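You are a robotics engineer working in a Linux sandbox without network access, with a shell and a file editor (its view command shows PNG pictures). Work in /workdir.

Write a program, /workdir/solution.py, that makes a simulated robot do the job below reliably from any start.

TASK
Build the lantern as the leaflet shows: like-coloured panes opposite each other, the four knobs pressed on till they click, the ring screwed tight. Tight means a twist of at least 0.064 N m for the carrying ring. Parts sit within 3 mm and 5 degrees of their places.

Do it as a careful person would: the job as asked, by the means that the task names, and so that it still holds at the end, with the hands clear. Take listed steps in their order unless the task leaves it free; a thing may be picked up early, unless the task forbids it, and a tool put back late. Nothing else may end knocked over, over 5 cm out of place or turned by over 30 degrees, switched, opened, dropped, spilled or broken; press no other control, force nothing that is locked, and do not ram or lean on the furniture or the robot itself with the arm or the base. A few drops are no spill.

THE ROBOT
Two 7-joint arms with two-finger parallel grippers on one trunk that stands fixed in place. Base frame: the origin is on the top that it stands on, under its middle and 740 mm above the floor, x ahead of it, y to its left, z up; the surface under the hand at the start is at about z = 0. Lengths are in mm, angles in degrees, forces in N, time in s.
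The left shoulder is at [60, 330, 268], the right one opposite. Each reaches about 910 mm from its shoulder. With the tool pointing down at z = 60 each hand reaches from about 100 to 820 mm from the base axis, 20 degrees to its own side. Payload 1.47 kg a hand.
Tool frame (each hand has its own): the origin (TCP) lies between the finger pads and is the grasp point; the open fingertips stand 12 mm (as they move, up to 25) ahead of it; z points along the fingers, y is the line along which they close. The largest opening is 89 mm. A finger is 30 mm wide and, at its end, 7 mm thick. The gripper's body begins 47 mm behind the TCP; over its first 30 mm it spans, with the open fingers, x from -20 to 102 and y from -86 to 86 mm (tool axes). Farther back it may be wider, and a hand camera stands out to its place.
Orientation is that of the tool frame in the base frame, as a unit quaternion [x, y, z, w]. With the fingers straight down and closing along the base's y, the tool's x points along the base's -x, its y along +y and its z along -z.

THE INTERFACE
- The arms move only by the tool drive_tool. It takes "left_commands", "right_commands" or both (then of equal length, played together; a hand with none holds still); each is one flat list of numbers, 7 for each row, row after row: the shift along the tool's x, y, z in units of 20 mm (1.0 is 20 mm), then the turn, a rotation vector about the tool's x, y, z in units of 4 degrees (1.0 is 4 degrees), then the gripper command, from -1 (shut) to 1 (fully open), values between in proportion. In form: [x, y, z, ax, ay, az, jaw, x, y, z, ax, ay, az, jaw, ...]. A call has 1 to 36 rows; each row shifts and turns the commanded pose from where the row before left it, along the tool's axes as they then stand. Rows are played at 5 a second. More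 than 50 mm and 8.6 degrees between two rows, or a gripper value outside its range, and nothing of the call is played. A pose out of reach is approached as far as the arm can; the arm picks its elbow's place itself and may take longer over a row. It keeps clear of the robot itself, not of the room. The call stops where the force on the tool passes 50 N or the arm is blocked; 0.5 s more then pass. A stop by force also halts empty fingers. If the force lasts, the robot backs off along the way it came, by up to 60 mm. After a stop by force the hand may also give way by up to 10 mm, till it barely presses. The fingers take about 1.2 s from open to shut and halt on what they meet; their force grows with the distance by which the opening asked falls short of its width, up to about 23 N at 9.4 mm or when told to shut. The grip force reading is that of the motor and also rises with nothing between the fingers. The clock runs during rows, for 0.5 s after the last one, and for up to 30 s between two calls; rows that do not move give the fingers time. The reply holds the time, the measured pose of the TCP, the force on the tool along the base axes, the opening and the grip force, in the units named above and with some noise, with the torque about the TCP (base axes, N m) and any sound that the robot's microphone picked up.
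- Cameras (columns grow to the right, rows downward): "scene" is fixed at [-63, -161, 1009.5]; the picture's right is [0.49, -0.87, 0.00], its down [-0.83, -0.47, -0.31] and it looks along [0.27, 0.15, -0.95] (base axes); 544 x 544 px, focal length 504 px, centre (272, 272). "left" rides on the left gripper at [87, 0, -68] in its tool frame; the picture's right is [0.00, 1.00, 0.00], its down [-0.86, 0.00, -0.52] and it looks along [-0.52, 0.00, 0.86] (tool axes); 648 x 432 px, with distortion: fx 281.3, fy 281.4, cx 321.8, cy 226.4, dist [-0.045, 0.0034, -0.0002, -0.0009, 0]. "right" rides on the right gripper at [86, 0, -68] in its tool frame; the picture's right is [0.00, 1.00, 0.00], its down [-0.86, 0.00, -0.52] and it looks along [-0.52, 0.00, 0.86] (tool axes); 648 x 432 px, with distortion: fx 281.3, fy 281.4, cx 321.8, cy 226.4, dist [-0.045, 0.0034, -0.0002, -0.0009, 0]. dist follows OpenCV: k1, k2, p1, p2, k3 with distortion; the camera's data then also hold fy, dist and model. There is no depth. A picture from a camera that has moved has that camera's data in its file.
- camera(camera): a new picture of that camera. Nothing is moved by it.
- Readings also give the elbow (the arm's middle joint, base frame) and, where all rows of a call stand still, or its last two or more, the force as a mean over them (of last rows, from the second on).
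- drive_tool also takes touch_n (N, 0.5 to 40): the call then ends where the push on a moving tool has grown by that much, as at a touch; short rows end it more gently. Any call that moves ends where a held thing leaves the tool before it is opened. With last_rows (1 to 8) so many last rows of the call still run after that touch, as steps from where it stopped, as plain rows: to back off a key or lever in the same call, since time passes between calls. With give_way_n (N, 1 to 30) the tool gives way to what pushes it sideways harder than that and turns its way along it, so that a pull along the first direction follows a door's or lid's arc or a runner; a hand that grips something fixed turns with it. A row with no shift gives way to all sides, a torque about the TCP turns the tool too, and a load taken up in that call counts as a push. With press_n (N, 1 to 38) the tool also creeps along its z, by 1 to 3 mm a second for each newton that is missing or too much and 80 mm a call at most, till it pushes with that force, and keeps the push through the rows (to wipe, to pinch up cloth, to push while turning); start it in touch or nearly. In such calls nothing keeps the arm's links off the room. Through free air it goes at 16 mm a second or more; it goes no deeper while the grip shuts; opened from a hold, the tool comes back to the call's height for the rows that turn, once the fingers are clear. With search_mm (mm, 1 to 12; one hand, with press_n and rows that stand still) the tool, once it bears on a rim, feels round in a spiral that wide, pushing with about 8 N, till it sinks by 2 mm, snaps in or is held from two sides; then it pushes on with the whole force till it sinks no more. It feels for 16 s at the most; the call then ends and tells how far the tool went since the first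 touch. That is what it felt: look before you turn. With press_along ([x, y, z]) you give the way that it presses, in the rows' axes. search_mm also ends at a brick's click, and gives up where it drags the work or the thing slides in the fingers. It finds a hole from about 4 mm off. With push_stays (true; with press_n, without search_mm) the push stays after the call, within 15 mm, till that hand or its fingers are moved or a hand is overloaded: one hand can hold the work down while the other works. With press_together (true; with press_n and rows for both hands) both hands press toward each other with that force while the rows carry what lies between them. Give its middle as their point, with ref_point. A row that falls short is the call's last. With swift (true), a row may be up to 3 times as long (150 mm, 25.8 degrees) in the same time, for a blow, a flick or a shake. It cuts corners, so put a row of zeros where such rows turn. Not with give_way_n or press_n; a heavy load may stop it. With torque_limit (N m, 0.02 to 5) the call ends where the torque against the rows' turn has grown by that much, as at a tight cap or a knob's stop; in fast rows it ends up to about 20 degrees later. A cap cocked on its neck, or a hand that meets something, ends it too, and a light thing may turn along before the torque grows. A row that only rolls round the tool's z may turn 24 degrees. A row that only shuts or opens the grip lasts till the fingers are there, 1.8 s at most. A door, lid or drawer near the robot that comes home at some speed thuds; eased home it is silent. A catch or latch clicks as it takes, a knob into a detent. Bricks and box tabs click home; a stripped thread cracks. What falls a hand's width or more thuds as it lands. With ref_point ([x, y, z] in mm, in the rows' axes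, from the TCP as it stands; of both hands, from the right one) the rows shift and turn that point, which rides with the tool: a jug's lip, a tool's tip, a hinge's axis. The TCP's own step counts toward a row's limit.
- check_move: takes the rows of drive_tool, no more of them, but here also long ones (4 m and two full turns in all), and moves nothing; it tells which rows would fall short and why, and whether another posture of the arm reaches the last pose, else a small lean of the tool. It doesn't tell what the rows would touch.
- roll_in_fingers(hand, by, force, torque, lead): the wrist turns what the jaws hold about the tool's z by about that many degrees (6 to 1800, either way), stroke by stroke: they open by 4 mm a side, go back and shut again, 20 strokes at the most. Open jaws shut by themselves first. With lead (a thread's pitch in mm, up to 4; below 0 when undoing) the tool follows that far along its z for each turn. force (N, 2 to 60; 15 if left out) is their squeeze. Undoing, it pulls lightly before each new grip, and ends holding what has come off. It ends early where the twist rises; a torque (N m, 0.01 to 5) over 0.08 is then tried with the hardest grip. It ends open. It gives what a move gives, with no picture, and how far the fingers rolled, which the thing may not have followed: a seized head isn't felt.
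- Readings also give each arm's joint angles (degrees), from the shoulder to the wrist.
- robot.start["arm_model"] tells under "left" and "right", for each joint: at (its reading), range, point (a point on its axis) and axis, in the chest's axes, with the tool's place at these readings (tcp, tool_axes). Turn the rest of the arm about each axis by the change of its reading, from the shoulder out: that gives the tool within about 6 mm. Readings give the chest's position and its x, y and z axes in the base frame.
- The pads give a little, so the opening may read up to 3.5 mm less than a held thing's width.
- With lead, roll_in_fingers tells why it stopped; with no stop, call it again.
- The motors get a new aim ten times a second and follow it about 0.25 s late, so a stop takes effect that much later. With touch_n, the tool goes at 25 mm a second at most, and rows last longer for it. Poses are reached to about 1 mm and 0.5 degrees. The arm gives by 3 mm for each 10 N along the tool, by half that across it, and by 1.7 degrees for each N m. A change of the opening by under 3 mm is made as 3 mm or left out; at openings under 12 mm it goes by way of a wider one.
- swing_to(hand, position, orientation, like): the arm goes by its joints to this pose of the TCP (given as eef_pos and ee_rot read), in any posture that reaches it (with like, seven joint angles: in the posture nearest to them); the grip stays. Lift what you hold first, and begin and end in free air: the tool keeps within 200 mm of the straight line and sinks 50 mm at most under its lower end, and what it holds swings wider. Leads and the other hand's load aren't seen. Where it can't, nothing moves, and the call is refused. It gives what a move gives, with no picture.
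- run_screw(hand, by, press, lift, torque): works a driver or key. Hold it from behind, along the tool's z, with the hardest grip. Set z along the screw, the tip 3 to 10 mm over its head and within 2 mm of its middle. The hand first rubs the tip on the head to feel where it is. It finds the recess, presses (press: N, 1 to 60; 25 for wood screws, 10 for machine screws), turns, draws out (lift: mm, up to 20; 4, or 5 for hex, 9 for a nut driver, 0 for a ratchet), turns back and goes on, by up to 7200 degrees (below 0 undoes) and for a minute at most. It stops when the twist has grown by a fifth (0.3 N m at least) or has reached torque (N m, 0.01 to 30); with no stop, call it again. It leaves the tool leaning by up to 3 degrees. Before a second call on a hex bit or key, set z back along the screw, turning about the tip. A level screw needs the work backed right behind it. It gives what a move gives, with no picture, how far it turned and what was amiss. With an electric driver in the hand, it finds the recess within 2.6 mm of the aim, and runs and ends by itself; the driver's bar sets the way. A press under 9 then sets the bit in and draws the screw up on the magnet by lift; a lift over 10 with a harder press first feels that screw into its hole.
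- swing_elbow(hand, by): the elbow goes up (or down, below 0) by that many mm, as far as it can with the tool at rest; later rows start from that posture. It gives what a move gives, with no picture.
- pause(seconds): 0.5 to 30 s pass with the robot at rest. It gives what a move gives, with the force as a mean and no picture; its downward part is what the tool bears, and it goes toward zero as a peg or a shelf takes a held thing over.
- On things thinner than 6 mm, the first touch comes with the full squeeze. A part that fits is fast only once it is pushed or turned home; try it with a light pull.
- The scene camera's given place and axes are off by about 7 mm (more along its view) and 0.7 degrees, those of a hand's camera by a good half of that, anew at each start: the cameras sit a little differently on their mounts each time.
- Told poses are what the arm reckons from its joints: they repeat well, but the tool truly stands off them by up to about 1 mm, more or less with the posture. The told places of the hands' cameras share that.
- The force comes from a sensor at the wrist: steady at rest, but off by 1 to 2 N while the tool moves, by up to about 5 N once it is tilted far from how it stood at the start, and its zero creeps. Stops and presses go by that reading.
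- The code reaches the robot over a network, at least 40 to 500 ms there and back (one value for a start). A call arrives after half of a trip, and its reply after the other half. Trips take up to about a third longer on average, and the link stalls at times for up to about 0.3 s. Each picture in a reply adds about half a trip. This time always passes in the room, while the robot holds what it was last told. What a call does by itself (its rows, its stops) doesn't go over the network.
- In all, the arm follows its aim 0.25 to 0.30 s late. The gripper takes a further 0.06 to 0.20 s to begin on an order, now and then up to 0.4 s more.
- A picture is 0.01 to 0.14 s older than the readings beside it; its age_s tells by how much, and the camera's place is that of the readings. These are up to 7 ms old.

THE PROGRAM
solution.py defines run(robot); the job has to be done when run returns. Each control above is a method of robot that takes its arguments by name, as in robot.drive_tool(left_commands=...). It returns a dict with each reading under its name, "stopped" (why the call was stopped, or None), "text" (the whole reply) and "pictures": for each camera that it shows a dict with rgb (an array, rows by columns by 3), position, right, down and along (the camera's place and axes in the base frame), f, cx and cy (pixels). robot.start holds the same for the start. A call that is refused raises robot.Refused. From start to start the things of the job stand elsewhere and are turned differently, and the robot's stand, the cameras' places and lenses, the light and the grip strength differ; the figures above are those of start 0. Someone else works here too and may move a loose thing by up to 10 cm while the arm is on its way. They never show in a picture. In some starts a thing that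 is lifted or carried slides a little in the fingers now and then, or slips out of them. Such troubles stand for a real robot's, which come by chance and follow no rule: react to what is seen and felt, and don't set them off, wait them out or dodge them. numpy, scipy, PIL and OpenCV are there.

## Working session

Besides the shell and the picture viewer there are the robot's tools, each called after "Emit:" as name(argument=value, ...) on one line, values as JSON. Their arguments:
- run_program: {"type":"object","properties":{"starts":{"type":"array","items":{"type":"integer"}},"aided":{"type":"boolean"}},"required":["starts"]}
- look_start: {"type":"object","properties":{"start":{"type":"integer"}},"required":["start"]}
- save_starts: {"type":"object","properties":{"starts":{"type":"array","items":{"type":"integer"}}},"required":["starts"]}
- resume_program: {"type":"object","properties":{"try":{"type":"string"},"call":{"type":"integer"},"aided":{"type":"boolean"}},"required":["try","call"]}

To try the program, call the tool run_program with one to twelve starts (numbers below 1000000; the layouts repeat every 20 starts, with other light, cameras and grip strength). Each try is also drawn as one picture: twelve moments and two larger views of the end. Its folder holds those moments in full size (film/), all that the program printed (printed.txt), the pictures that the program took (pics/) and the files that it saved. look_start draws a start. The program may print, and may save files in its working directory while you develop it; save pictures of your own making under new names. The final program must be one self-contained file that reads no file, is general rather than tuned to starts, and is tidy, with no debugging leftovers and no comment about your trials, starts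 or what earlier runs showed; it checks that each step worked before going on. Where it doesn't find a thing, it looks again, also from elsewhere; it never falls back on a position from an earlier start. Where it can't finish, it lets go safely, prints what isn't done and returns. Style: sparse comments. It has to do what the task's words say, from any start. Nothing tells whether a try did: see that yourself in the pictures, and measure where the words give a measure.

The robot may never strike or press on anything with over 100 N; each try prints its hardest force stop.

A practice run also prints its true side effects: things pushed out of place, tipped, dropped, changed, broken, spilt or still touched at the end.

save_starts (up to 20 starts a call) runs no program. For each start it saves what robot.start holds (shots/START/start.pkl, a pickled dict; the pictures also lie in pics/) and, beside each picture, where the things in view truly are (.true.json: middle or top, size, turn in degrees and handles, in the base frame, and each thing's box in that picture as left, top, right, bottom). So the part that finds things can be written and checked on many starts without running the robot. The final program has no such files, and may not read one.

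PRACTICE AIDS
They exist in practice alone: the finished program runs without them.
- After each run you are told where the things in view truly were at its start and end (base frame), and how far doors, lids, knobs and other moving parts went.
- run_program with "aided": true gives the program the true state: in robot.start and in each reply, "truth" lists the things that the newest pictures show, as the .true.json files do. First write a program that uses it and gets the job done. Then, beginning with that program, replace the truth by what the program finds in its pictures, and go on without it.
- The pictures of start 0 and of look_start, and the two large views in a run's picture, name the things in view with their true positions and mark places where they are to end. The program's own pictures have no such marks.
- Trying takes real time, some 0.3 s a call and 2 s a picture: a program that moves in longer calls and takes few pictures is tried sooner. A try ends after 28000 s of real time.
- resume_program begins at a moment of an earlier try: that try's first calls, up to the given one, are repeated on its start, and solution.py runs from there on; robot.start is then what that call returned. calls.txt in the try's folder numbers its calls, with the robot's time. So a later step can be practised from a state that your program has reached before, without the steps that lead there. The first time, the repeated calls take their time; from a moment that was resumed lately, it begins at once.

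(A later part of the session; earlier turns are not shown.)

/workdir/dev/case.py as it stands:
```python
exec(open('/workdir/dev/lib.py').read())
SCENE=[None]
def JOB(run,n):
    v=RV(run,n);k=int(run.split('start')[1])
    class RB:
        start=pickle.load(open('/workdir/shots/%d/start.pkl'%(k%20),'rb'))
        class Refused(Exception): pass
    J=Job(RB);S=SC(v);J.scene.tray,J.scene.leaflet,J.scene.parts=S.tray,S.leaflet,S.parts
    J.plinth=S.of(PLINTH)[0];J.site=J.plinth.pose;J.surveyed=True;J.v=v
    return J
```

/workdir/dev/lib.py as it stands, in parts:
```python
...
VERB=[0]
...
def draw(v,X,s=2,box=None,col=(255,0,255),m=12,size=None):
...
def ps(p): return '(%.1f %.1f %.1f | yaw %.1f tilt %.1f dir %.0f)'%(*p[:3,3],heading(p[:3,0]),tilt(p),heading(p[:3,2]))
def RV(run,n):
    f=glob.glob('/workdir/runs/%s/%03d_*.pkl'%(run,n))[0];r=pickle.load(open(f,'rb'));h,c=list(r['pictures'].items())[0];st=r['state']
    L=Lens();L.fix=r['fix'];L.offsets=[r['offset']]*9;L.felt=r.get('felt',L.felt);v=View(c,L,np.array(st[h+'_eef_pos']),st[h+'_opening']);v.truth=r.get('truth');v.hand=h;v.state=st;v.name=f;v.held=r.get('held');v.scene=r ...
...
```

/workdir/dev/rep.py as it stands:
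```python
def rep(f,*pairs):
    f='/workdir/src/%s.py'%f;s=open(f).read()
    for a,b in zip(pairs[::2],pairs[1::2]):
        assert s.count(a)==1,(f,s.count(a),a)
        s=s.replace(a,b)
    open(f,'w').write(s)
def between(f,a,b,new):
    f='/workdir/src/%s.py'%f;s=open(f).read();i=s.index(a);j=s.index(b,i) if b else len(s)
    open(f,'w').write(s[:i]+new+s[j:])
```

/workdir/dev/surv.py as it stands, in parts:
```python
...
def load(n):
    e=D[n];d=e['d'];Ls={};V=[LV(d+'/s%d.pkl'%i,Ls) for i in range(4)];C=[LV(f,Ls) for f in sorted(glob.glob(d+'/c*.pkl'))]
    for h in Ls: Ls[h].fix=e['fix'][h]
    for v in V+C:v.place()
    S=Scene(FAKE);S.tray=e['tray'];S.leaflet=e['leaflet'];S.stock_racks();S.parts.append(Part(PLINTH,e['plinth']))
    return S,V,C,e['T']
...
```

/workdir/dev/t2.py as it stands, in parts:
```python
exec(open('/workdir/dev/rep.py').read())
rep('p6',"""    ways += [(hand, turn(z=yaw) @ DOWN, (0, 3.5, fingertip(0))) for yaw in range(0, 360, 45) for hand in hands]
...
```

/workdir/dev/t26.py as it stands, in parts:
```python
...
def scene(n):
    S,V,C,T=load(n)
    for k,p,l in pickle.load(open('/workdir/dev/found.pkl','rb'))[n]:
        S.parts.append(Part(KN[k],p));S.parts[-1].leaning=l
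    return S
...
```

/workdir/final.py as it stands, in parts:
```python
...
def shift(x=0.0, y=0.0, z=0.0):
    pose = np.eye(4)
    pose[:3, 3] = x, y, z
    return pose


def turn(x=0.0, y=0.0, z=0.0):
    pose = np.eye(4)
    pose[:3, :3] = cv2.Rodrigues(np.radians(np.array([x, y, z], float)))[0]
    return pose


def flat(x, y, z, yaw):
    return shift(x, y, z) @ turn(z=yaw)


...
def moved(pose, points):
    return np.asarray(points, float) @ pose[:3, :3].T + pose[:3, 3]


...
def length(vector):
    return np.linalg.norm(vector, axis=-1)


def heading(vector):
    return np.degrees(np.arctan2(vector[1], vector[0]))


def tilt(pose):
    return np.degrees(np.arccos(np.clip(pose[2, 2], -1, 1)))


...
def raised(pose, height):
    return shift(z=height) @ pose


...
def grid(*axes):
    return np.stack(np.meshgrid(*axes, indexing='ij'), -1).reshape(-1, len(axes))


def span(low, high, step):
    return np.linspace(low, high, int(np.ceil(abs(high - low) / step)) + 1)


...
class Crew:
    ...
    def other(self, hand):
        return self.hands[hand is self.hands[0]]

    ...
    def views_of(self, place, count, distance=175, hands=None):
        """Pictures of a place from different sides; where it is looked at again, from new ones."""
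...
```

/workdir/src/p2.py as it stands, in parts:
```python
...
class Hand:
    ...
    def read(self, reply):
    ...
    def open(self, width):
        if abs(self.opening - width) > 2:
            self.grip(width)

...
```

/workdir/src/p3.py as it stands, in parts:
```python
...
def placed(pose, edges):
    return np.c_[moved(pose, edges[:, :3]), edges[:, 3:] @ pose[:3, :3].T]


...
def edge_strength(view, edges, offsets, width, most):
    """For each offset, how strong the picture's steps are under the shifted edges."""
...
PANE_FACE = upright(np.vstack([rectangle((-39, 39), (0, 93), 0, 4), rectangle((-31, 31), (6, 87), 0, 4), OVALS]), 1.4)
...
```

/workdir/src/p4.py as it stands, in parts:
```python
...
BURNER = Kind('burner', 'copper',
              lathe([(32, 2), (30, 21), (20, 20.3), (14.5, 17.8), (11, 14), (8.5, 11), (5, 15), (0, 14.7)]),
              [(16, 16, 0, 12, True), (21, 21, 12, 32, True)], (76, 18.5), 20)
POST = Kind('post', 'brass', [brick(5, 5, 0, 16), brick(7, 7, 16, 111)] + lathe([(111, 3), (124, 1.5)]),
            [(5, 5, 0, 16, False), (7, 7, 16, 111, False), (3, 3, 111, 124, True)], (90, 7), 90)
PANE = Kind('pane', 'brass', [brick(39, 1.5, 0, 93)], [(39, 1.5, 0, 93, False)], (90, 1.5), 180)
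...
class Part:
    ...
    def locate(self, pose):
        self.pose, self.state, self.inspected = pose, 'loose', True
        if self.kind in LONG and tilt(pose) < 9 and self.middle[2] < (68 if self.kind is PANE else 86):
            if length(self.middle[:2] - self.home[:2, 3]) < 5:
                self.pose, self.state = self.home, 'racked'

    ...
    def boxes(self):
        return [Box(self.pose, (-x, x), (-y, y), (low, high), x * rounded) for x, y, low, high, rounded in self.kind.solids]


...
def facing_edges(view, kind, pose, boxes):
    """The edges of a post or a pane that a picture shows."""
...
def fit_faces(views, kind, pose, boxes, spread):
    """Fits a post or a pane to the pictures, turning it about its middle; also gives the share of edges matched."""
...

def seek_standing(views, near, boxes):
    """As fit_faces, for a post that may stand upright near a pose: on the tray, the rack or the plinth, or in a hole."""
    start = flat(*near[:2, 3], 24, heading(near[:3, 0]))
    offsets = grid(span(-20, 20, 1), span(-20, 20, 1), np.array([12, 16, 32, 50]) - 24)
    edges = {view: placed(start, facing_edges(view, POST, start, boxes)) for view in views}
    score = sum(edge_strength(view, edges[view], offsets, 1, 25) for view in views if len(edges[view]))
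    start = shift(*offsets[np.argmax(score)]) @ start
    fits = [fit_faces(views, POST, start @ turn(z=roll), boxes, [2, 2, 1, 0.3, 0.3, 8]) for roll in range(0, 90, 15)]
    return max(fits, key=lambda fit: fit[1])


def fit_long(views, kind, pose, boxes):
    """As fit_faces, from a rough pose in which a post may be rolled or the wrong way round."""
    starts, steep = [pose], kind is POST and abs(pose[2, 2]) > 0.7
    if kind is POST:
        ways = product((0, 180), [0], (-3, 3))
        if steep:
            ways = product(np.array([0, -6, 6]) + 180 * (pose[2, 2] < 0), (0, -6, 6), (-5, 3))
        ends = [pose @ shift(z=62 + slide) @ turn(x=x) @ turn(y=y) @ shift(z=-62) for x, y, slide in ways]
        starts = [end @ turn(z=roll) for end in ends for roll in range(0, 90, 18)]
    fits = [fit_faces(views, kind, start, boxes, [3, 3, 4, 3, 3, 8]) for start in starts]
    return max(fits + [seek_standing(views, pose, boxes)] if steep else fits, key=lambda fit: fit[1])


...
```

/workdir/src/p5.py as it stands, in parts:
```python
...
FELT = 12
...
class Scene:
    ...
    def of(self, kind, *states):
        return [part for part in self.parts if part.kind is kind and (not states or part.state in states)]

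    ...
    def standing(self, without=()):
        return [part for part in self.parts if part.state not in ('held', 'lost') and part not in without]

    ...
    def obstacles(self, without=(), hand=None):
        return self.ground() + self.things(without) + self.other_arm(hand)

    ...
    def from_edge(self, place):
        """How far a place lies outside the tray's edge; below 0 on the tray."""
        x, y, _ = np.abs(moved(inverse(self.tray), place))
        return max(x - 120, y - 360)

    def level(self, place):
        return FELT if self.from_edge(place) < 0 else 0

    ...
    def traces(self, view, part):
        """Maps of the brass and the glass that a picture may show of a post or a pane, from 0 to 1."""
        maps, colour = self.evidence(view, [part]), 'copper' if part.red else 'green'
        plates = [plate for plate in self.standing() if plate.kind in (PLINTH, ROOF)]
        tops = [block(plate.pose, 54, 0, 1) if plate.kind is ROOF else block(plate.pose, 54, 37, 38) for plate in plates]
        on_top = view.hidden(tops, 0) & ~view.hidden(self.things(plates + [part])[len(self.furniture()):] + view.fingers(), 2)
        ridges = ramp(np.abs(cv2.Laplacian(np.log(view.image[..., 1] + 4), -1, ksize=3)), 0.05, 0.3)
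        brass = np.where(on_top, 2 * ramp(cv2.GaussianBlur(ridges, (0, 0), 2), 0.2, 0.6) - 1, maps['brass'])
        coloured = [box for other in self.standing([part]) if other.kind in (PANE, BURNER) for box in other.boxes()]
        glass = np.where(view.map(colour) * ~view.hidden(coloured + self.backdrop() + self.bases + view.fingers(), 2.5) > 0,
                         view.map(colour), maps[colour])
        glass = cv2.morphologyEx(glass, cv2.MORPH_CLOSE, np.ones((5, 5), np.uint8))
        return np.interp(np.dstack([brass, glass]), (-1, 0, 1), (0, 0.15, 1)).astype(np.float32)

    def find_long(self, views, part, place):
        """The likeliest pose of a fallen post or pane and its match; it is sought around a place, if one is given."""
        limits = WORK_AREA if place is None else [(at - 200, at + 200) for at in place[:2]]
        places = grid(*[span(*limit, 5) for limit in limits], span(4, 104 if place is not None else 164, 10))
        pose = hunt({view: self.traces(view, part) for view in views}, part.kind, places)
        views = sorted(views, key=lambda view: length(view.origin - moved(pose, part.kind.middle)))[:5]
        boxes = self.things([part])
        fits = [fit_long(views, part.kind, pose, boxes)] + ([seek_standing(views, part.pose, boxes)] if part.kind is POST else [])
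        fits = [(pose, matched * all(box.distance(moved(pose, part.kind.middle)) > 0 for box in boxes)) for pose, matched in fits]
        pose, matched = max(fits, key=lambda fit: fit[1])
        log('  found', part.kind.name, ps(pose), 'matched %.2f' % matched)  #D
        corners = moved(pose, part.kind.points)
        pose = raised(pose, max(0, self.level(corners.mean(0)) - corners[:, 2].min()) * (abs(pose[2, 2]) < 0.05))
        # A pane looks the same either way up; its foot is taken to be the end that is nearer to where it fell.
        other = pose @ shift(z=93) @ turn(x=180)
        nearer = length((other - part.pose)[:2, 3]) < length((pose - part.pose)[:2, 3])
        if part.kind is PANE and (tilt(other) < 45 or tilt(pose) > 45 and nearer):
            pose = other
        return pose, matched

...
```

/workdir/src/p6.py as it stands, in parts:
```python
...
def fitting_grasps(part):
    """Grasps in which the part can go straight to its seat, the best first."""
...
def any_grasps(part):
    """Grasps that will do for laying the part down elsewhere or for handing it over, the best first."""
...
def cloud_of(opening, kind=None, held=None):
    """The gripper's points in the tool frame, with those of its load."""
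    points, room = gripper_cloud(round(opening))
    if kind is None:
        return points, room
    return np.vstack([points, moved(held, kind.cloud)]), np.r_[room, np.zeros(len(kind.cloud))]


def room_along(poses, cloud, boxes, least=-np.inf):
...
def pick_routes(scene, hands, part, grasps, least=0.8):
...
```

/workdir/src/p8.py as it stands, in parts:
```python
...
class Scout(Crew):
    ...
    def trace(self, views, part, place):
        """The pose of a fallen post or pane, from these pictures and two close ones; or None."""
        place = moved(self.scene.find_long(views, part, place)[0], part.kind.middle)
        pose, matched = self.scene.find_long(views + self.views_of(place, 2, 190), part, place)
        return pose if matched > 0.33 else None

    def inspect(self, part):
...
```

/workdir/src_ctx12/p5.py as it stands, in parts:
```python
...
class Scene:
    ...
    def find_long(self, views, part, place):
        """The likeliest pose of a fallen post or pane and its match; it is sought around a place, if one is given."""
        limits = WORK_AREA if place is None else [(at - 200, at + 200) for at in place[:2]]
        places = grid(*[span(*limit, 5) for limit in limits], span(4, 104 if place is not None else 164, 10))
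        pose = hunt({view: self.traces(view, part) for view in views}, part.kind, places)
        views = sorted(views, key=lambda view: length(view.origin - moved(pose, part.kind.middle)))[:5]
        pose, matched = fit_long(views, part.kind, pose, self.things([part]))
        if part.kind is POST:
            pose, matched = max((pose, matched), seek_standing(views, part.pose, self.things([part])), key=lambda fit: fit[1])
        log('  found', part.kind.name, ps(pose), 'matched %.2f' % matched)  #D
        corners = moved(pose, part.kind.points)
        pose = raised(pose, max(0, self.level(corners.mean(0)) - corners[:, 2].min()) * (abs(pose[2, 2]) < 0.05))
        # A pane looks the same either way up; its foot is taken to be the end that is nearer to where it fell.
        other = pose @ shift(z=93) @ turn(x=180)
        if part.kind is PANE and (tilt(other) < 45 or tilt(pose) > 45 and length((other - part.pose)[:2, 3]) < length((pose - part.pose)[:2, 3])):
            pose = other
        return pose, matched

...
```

View /workdir/pics/m.png

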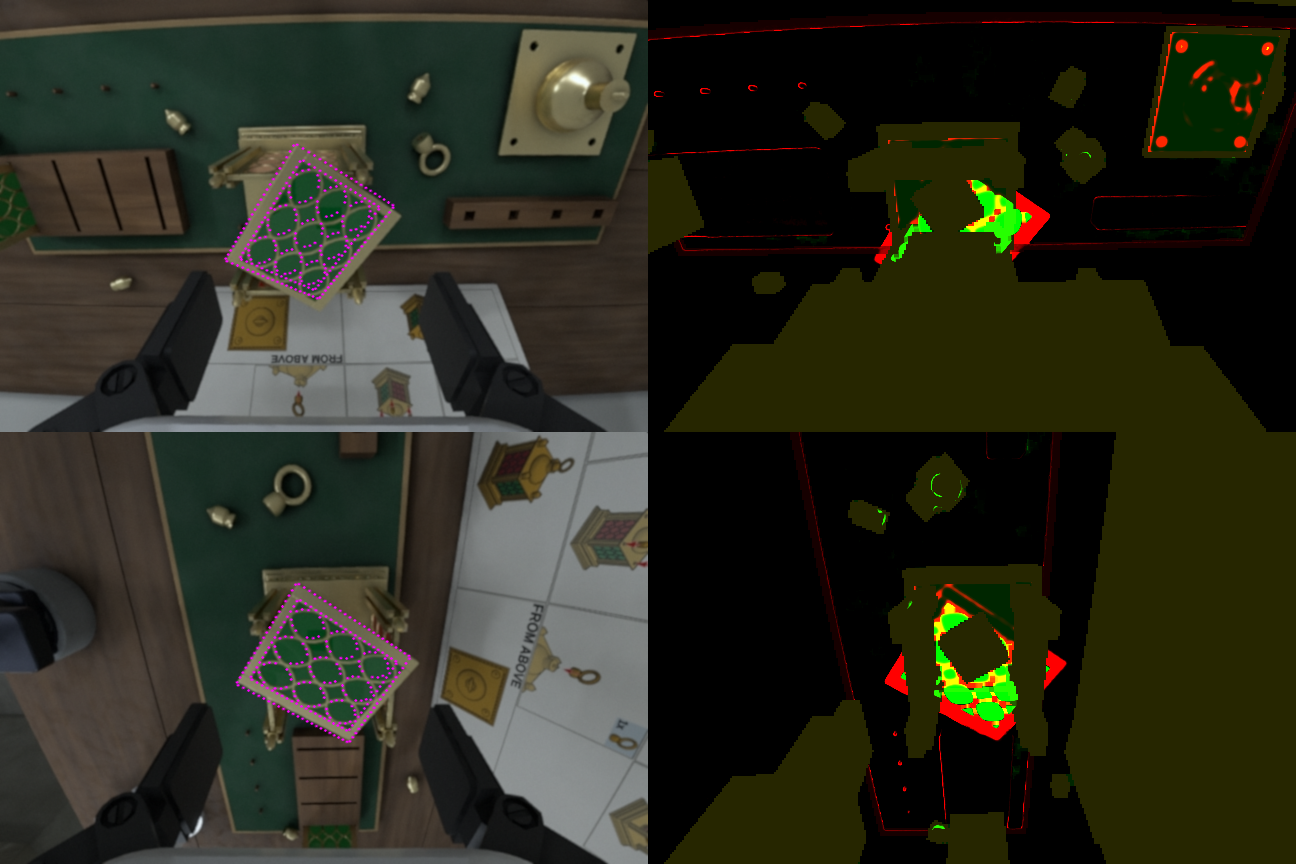

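```bash
cd /workdir; cat > /tmp/ed.py <<'EOF'
exec(open('dev/rep.py').read())
rep('p5', """        coloured = [box for other in self.standing([part]) if other.kind in (PANE, BURNER) for box in other.boxes()]
""", """        coloured = [box for other in self.standing([part]) for box in other.boxes()
                    if other.kind is PANE and other.red == part.red or other.kind is BURNER and part.red]
""", """span(4, 104 if place is not None else 164, 10))""", """span(4, 164, 10))""",
"""        corners = moved(pose, part.kind.points)
        pose = raised(pose, max(0, self.level(corners.mean(0)) - corners[:, 2].min()) * (abs(pose[2, 2]) < 0.05))
""", """        sunk = max(FELT * (self.from_edge(point) < -3) - point[2] for point in moved(pose, part.kind.cloud))
        pose = raised(pose, np.clip(sunk, 0, 4))
""")
rep('p4', """def seek_standing(views, near, boxes):
    \"\"\"As fit_faces, for a post that may stand upright near a pose: on the tray, the rack or the plinth, or in a hole.\"\"\"
    start = flat(*near[:2, 3], 24, heading(near[:3, 0]))
    offsets = grid(span(-20, 20, 1), span(-20, 20, 1), np.array([12, 16, 32, 50]) - 24)
    edges = {view: placed(start, facing_edges(view, POST, start, boxes)) for view in views}
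    score = sum(edge_strength(view, edges[view], offsets, 1, 25) for view in views if len(edges[view]))
    start = shift(*offsets[np.argmax(score)]) @ start
""", """def best_shift(views, kind, pose, boxes, offsets):
    \"\"\"The pose, shifted by that offset at which the pictures show its edges most strongly.\"\"\"
    edges = {view: placed(pose, facing_edges(view, kind, pose, boxes)) for view in views}
    score = sum(edge_strength(view, edges[view], offsets, 1, 25) for view in views if len(edges[view]))
    return shift(*offsets[np.argmax(score)]) @ pose


def seek_standing(views, near, boxes):
    \"\"\"As fit_faces, for a post that may stand upright near a pose: on the tray, the rack or the plinth, or in a hole.\"\"\"
    offsets = grid(span(-20, 20, 1), span(-20, 20, 1), np.array([12, 16, 32, 50]) - 24)
    start = best_shift(views, POST, flat(*near[:2, 3], 24, heading(near[:3, 0])), boxes, offsets)
""", """    starts, steep = [pose], kind is POST and abs(pose[2, 2]) > 0.7
    if kind is POST:
        ways = product((0, 180), [0], (-3, 3))
        if steep:
            ways = product(np.array([0, -6, 6]) + 180 * (pose[2, 2] < 0), (0, -6, 6), (-5, 3))
        ends = [pose @ shift(z=62 + slide) @ turn(x=x) @ turn(y=y) @ shift(z=-62) for x, y, slide in ways]
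        starts = [end @ turn(z=roll) for end in ends for roll in range(0, 90, 18)]
    fits = [fit_faces(views, kind, start, boxes, [3, 3, 4, 3, 3, 8]) for start in starts]
    return max(fits + [seek_standing(views, pose, boxes)] if steep else fits, key=lambda fit: fit[1])
""", """    steep, ways = abs(pose[2, 2]) > 0.7, product((0, 180), [0], (-3, 3))
    if steep:
        ways = product(np.array([0, -6, 6]) + 180 * (pose[2, 2] < 0), (0, -6, 6), (-5, 3))
    ends = [pose @ shift(z=62 + slide) @ turn(x=x) @ turn(y=y) @ shift(z=-62) for x, y, slide in ways]
    fits = [fit_faces(views, POST, end @ turn(z=roll), boxes, [3, 3, 4, 3, 3, 8]) for end in ends for roll in range(0, 90, 18)]
    return max(fits + [seek_standing(views, pose, boxes)] if steep else fits, key=lambda fit: fit[1])


def fit_pane(views, pose, boxes):
    \"\"\"As fit_faces, from a rough pose; its pattern lets a pane's fit settle in many places, so more are tried.\"\"\"
    best, rng = fit_faces(views, PANE, pose, boxes, [3, 3, 4, 3, 3, 8]), np.random.default_rng(0)
    for attempt in range(16):
        if best[1] < 0.6 or attempt < 3:
            start = (best[0] if attempt % 2 else pose) @ shift(*PANE.middle) @ turn(*rng.normal(0, 4, 3)) @ shift(*-PANE.middle)
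            start = best_shift(views, PANE, start, boxes, grid(*[span(-7, 7, 1.4)] * 3))
            best = max(best, fit_faces(views, PANE, start, boxes, [3, 3, 4, 5, 5, 8]), key=lambda fit: fit[1])
    return best
""", "def fit_long(views, kind, pose, boxes):", "def fit_post(views, pose, boxes):")
rep('p5', """        fits = [fit_long(views, part.kind, pose, boxes)] + ([seek_standing(views, part.pose, boxes)] if part.kind is POST else [])
""", """        if part.kind is POST:
            fits = [fit_post(views, pose, boxes), seek_standing(views, part.pose, boxes)]
        else:
            fits = [fit_pane(views, pose, boxes)]
""")
EOF
python3 /tmp/ed.py; cat > dev/u1.py <<'EOF'
exec(open('/workdir/dev/case.py').read())
VERB[0]=1
ims=[]
for run,a,b,place in (('028_start205',60,63,[326,-3,20]),('028_start205',64,78,None),('028_start205',81,90,None),('028_start205',81,92,None),('028_start206',148,153,[447,28,20])):
    J=JOB(run,a);S=J.scene
    part=S.of(PANE,'lost')[0]
    V=[RV(run,n) for n in range(a,b)]
    t=time.time();pose,m=S.find_long(V,part,place and np.array(place,float));print(ps(pose),moved(pose,PANE.middle),'%.1fs'%(time.time()-t))
    W=sorted(V,key=lambda v:length(v.origin-moved(pose,PANE.middle)))[:2]
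    ims.append(np.hstack([cv2.resize(draw(v,placed(pose,PANE_FACE),box='auto',size=320,m=30),(320,260)) for v in W]))
ims.append(ims[0]*0)
cv2.imwrite('/workdir/pics/m.png',np.vstack([np.hstack(ims[i:i+2]) for i in (0,2,4)]))
EOF
time python3 dev/u1.py
```

```text
  found pane (343.7 -8.5 125.5 | yaw 176.3 tilt 44.7 dir -162) matched 0.55
(343.7 -8.5 125.5 | yaw 176.3 tilt 44.7 dir -162) [312.66 -18.72 158.56] 11.5s
  found pane (356.2 -30.6 144.7 | yaw -123.2 tilt 88.4 dir 147) matched 0.65
(356.2 -30.6 144.7 | yaw -123.2 tilt 88.4 dir 147) [317.28  -5.24 146.  ] 20.4s
  found pane (353.3 -40.1 122.0 | yaw 97.1 tilt 127.4 dir 169) matched 0.61
(353.3 -40.1 122.0 | yaw 97.1 tilt 127.4 dir 169) [317.   -33.4   93.78] 14.4s
  found pane (364.5 -36.2 103.0 | yaw -94.5 tilt 112.4 dir 175) matched 0.31
(364.5 -36.2 103.0 | yaw -94.5 tilt 112.4 dir 175) [321.66 -32.43  85.33] 20.4s
  found pane (447.0 74.8 16.0 | yaw -179.7 tilt 90.3 dir -90) matched 0.76
(447.4 -18.2 15.5 | yaw -179.7 tilt 89.7 dir 90) [447.18  28.31  15.75] 7.4s
real	1m17.946s
user	1m23.291s
sys	0m3.821s
```

View /workdir/pics/m.png

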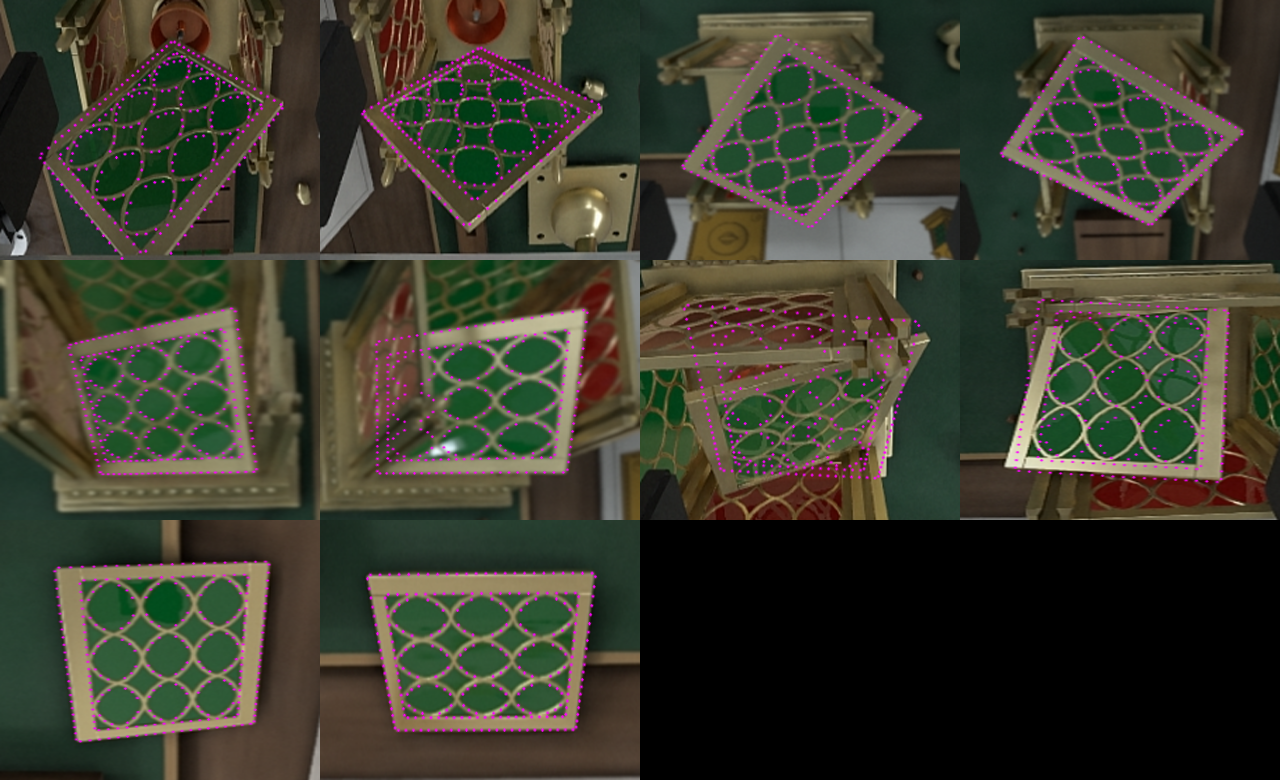

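```bash
cd /workdir; cat > /tmp/ed.py <<'EOF'
exec(open('dev/rep.py').read())
rep('p4', """def fit_pane(views, pose, boxes):""", """def fit_pane(views, poses, boxes):""",
"""from a rough pose; its pattern""", """from rough poses; its pattern""",
"""    best, rng = fit_faces(views, PANE, pose, boxes, [3, 3, 4, 3, 3, 8]), np.random.default_rng(0)
    for attempt in range(16):
        if best[1] < 0.6 or attempt < 3:
            start = (best[0] if attempt % 2 else pose) @ shift(*PANE.middle) @ turn(*rng.normal(0, 4, 3)) @ shift(*-PANE.middle)
            start = best_shift(views, PANE, start, boxes, grid(*[span(-7, 7, 1.4)] * 3))
            best = max(best, fit_faces(views, PANE, start, boxes, [3, 3, 4, 5, 5, 8]), key=lambda fit: fit[1])
    return best
""", """    rng, spread = np.random.default_rng(0), [3, 3, 4, 5, 5, 8]
    best = max((fit_faces(views, PANE, pose, boxes, spread) for pose in poses), key=lambda fit: fit[1])
    for attempt in range(20):
        if best[1] < 0.62 or attempt < 3:
            swing = turn(y=90 * (attempt % 5 == 2)) @ turn(*rng.normal(0, 4, 3))
            start = (best[0] if attempt % 3 else poses[0]) @ shift(*PANE.middle) @ swing @ shift(*-PANE.middle)
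            start = best_shift(views, PANE, start, boxes, grid(*[span(-7, 7, 1.4)] * 3))
            best = max(best, fit_faces(views, PANE, start, boxes, spread), key=lambda fit: fit[1])
    return best
""")
rep('p5', "def find_long(self, views, part, place):", "def find_long(self, views, part, place, earlier=()):",
"""            fits = [fit_post(views, pose, boxes), seek_standing(views, part.pose, boxes)]
        else:
            fits = [fit_pane(views, pose, boxes)]
""", """            fits = [fit_post(views, start, boxes) for start in (pose, *earlier)] + [seek_standing(views, part.pose, boxes)]
        else:
            fits = [fit_pane(views, [pose, *earlier], boxes)]
""")
rep('p8', """        place = moved(self.scene.find_long(views, part, place)[0], part.kind.middle)
        pose, matched = self.scene.find_long(views + self.views_of(place, 2, 190), part, place)
        return pose if matched > 0.33 else None
""", """        rough = self.scene.find_long(views, part, place)[0]
        place = moved(rough, part.kind.middle)
        pose, matched = self.scene.find_long(views + self.views_of(place, 2, 190), part, place, [rough])
        return pose if matched > (0.4 if part.kind is PANE else 0.33) else None
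""")
EOF
python3 /tmp/ed.py; cat > dev/u2.py <<'EOF'
exec(open('/workdir/dev/case.py').read())
VERB[0]=1
C=[]
for run,a,b,place in (('028_start205',60,63,[326,-3,20]),('028_start205',64,78,None),('028_start205',81,90,None),('028_start206',148,153,[447,28,20]),('028_start206',57,62,[290,70,20]),('028_start206',68,73,[370,-50,20]),('028_start206',73,78,[460,20,20]),('028_start206',78,83,[450,50,20])):
    J=JOB(run,a);S=J.scene
    part=S.of(PANE,'lost')[0]
    V=[RV(run,n) for n in range(a,b)]
    t=time.time();pose,m=S.find_long(V,part,place and np.array(place,float));print(ps(pose),moved(pose,PANE.middle),'%.1fs'%(time.time()-t))
    C.append((run,a,pose))
pickle.dump(C,open('/workdir/dev/pane_cases.pkl','wb'))
EOF
time python3 dev/u2.py; cat > dev/u3.py <<'EOF'
exec(open('/workdir/dev/case.py').read())
for run,a,pose in pickle.load(open('/workdir/dev/pane_cases.pkl','rb')):
    J=JOB(run,a);S=J.scene;part=S.of(PANE,'lost')[0];part.locate(pose);t=time.time()
    G=list(any_grasps(part));boxes=S.obstacles([part])
    free=[g for g in G if min(room_along([g.tool],cloud_of(o),boxes) for o in (g.width,g.opening))>0.8]
    R=list(islice(pick_routes(S,J.hands,part,free),3));F=list(islice(pick_routes(S,J.hands,part,fitting_grasps(part)),3))
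    print(run,a,part.middle,'grasps',len(G),'free',len(free),'fit',len(F),'routes',[(r.hand.name[0],r.grasp.width,r.grasp.opening,round(tilt(r.goal)),round(r.cost,1)) for r in R],'%.1fs'%(time.time()-t))
EOF
python3 dev/u3.py
```

```text
  found pane (343.7 -8.5 125.5 | yaw 176.3 tilt 44.7 dir -162) matched 0.55
(343.7 -8.5 125.5 | yaw 176.3 tilt 44.7 dir -162) [312.66 -18.72 158.56] 10.0s
  found pane (356.2 -30.6 144.7 | yaw -123.2 tilt 88.4 dir 147) matched 0.65
(356.2 -30.6 144.7 | yaw -123.2 tilt 88.4 dir 147) [317.28  -5.24 146.  ] 17.3s
  found pane (353.4 -40.1 121.9 | yaw 97.5 tilt 127.5 dir 169) matched 0.59
(353.4 -40.1 121.9 | yaw 97.5 tilt 127.5 dir 169) [317.16 -33.28  93.53] 14.9s
  found pane (447.0 74.8 16.0 | yaw -179.7 tilt 90.3 dir -90) matched 0.76
(447.4 -18.2 15.5 | yaw -179.7 tilt 89.7 dir 90) [447.18  28.31  15.75] 7.2s
  found pane (403.4 109.2 20.7 | yaw -20.9 tilt 90.0 dir -111) matched 0.78
(370.1 22.4 20.6 | yaw -20.9 tilt 90.0 dir 69) [386.74  65.8   20.67] 6.6s
  found pane (458.7 92.2 12.9 | yaw -167.7 tilt 92.2 dir -78) matched 0.65
(477.8 1.3 9.4 | yaw -167.7 tilt 87.8 dir 102) [468.26  46.73  11.14] 6.9s
  found pane (463.8 -24.5 11.7 | yaw 3.8 tilt 89.2 dir 94) matched 0.77
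(463.8 -24.5 11.7 | yaw 3.8 tilt 89.2 dir 94) [460.84  21.86  12.38] 8.1s
  found pane (457.5 6.4 12.3 | yaw -175.8 tilt 88.9 dir 94) matched 0.80
(457.5 6.4 12.3 | yaw -175.8 tilt 88.9 dir 94) [454.34  52.83  13.14] 7.1s
028_start205 60 [312.66 -18.72 158.56] grasps 12 free 2 fit 3 routes [('l', 78, 89, 135, np.float64(32.2)), ('r', 78, 89, 135, np.float64(32.6)), ('l', 78, 89, 135, np.float64(33.8))] 1.6s
028_start205 64 [317.28  -5.24 146.  ] grasps 132 free 14 fit 0 routes [('l', 78, 89, 148, np.float64(9.4)), ('r', 78, 89, 148, np.float64(9.8)), ('l', 78, 89, 163, np.float64(10.1))] 0.6s
028_start205 81 [317.16 -33.28  93.53] grasps 92 free 3 fit 0 routes [] 1.0s
028_start206 148 [447.18  28.31  15.75] grasps 132 free 0 fit 0 routes [] 0.2s
028_start206 57 [386.74  65.8   20.67] grasps 132 free 0 fit 0 routes [] 0.4s
028_start206 68 [468.26  46.73  11.14] grasps 132 free 0 fit 0 routes [] 0.2s
028_start206 73 [460.84  21.86  12.38] grasps 132 free 0 fit 0 routes [] 0.2s
028_start206 78 [454.34  52.83  13.14] grasps 132 free 0 fit 0 routes [] 0.2s
real	1m21.776s
user	1m32.052s
sys	0m4.001s
```

```bash
cd /workdir; cat > dev/u4.py <<'EOF'
exec(open('/workdir/dev/case.py').read())
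for run,a,pose in pickle.load(open('/workdir/dev/pane_cases.pkl','rb'))[2:]:
    J=JOB(run,a);S=J.scene;part=S.of(PANE,'lost')[0];part.locate(pose);t=time.time()
    G=list(any_grasps(part));boxes=S.obstacles([part])
    print(run,a,part.middle,'normal',pose[:3,1],'corners',moved(pose,grid((-39,39),[0],(0,93))).round().tolist())
    L=[]
    for g in G:
        r=[min(room_along([g.tool],cloud_of(o),[b]) for o in (g.width,g.opening)) for b in boxes];i=np.argsort(r)[:2]
        L.append((r[i[0]],g.opening,round(tilt(g.tool)),[(round(r[k],1),boxes[k].pose[:3,3].round().tolist()) for k in i]))
    for l in sorted(L,key=lambda l:-l[0])[:3]: print('   ',l[1:])
print(ps(S.tray),ps(S.leaflet),ps(J.plinth.pose))
EOF
python3 dev/u4.py | sed 's/np.float64//g'
```

```text
028_start205 81 [317.16 -33.28  93.53] normal [ 0.61  0.37 -0.7 ] corners [[358.0, -76.0, 107.0], [286.0, -62.0, 51.0], [349.0, -4.0, 136.0], [276.0, 9.0, 80.0]]
    (89, 155, [((7.5), [363.0, -57.0, 152.0]), ((8.8), [277.0, -60.0, 152.0])])
    (84, 155, [((7.5), [363.0, -57.0, 152.0]), ((8.8), [277.0, -60.0, 152.0])])
    (89, 155, [((3.6), [363.0, -57.0, 152.0]), ((8.3), [277.0, -60.0, 98.0])])
028_start206 148 [447.18  28.31  15.75] normal [ 0.23 -0.    0.97] corners [[485.0, -18.0, 6.0], [485.0, 75.0, 7.0], [409.0, -18.0, 25.0], [409.0, 75.0, 25.0]]
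    (84, 167, [((-7.0), [653.0, 59.0, 96.0]), ((4.2), [416.0, 10.0, 12.0])])
    (84, 167, [((-7.0), [653.0, 59.0, 96.0]), ((4.2), [416.0, 10.0, 12.0])])
    (84, 167, [((-7.0), [653.0, 59.0, 96.0]), ((4.3), [416.0, 10.0, 12.0])])
028_start206 57 [386.74  65.8   20.67] normal [-0.16  0.06 -0.98] corners [[334.0, 36.0, 27.0], [367.0, 123.0, 27.0], [406.0, 9.0, 14.0], [439.0, 96.0, 14.0]]
    (84, 148, [((-4.5), [291.0, 126.0, 43.0]), ((-3.9), [291.0, 126.0, 24.0])])
    (89, 148, [((-6.1), [291.0, 126.0, 43.0]), ((-3.9), [291.0, 126.0, 24.0])])
    (89, 149, [((-7.9), [334.0, 126.0, 96.0]), ((-5.1), [291.0, 126.0, 24.0])])
028_start206 68 [468.26  46.73  11.14] normal [0.19 0.   0.98] corners [[515.0, 9.0, 2.0], [496.0, 100.0, 6.0], [440.0, -7.0, 16.0], [421.0, 84.0, 20.0]]
    (84, 150, [((-15.6), [653.0, 59.0, 96.0]), ((-0.5), [0.0, 0.0, -250.0])])
    (84, 150, [((-15.6), [653.0, 59.0, 96.0]), ((-0.5), [0.0, 0.0, -250.0])])
    (89, 150, [((-17.2), [653.0, 59.0, 96.0]), ((-0.5), [0.0, 0.0, -250.0])])
028_start206 73 [460.84  21.86  12.38] normal [-0.23 -0.   -0.97] corners [[426.0, -27.0, 21.0], [420.0, 66.0, 22.0], [502.0, -22.0, 3.0], [496.0, 71.0, 4.0]]
    (84, 161, [((-19.5), [653.0, 59.0, 96.0]), ((-2.3), [0.0, 0.0, -250.0])])
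    (84, 161, [((-19.5), [653.0, 59.0, 96.0]), ((-2.3), [0.0, 0.0, -250.0])])
    (84, 148, [((-19.7), [653.0, 59.0, 96.0]), ((-2.3), [0.0, 0.0, -250.0])])
028_start206 78 [454.34  52.83  13.14] normal [ 0.26 -0.    0.97] corners [[495.0, 9.0, 2.0], [489.0, 102.0, 4.0], [420.0, 4.0, 22.0], [414.0, 96.0, 24.0]]
    (84, 160, [((-15.3), [653.0, 59.0, 96.0]), ((-2.6), [0.0, 0.0, -250.0])])
    (84, 160, [((-15.3), [653.0, 59.0, 96.0]), ((-2.6), [0.0, 0.0, -250.0])])
    (84, 148, [((-15.3), [653.0, 59.0, 96.0]), ((-2.6), [0.0, 0.0, -250.0])])
(330.7 95.3 -0.0 | yaw 0.0 tilt 0.0 dir -109) (514.9 58.5 0.0 | yaw 0.4 tilt 0.0 dir -111) (290.5 125.6 12.0 | yaw -0.0 tilt 0.0 dir 0)
```

```bash
cd /workdir; ls; wc -l src/*; ls dev; ls runs
```

```text
__pycache__
dev
final.py
pics
runs
shots
solution.py
src
src_ctx10
src_ctx12
src_ctx13
src_ctx14a
src_ctx5
src_ctx6
src_ctx8
src_ctx9
src_run27
start0
   188 src/p1.py
   204 src/p2.py
   331 src/p3.py
   303 src/p4.py
   344 src/p5.py
   338 src/p6.py
   186 src/p7.py
   346 src/p8.py
   406 src/p9.py
  2646 total
ba.py
base0.py
c0.pkl
c12.py
cal5.pkl
cal5b.pkl
case.py
dbg.py
e1.py
e10.py
e2.py
e3.py
e4.py
e5.py
e6.py
e7.py
e8.py
e9.py
e_drag.py
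e_drop.py
e_lift.py
e_push.py
e_recover.py
fallen_pane.pkl
fallen_post.pkl
final.py
found.pkl
hunt.py
kin0.py
lg.sh
lib.py
lq.sh
mk.sh
mk39.py
mock.py
mont.py
mover.py
pane_cases.pkl
rep.py
res.py
sh.py
surv.pkl
surv.py
swr.py
t1.py
t10.py
t11.py
t12.py
t13.py
t14.py
t15.py
t16.py
t17.py
t18.py
t19.py
t2.py
t20.py
t21.py
t22.py
t23.py
t24.py
t25.py
t26.py
t27.py
t28.py
t29.py
t3.py
t30.py
t31.py
t32.py
t33.py
t34.py
t35.py
t36.py
t37.py
t38.py
t39.py
t4.py
t40.py
t41.py
t42.py
t43.py
t44.py
t45.py
t46.py
t47.py
t48.py
t49.py
t5.py
t50.py
t51.py
t52.py
t53.py
t54.py
t55.py
t56.py
t57.py
t58.py
t59.py
t6.py
t60.py
t61.py
t62.py
t63.py
t64.py
t65.py
t66.py
t67.py
t68.py
t69.py
t7.py
t70.py
t71.py
t8.py
t9.py
u1.py
u2.py
u3.py
u4.py
vis0.py
wrap0.py
x.py
zoom.py
010_start12
011_start12
012_start0
013_start41
013_start46
014_start42
014_start45
014_start47
014_start49
014_start51
014_start54
015_start47
016_start47
017_start42
018_start60
018_start61
018_start62
018_start63
018_start64
018_start65
018_start66
018_start67
018_start68
018_start69
018_start70
018_start71
019_start1
019_start10
019_start16
019_start23
019_start3
019_start36
019_start51
019_start70
020_start1
020_start16
020_start3
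020_start51
020_start70
021_start81
021_start83
021_start85
021_start87
021_start88
021_start89
021_start90
021_start96
022_start100
022_start102
022_start104
022_start106
022_start111
022_start112
022_start113
022_start117
023_start117
023_start14
023_start15
023_start18
023_start19
023_start20
023_start21
023_start25
024_start120
024_start123
024_start125
024_start134
024_start135
024_start137
024_start138
024_start139
027_start140
027_start143
027_start145
027_start148
027_start155
027_start159
027_start161
027_start162
027_start164
027_start166
027_start169
027_start177
028_start200
028_start201
028_start202
028_start203
028_start204
028_start205
028_start206
028_start207
028_start208
028_start209
028_start210
028_start211
```

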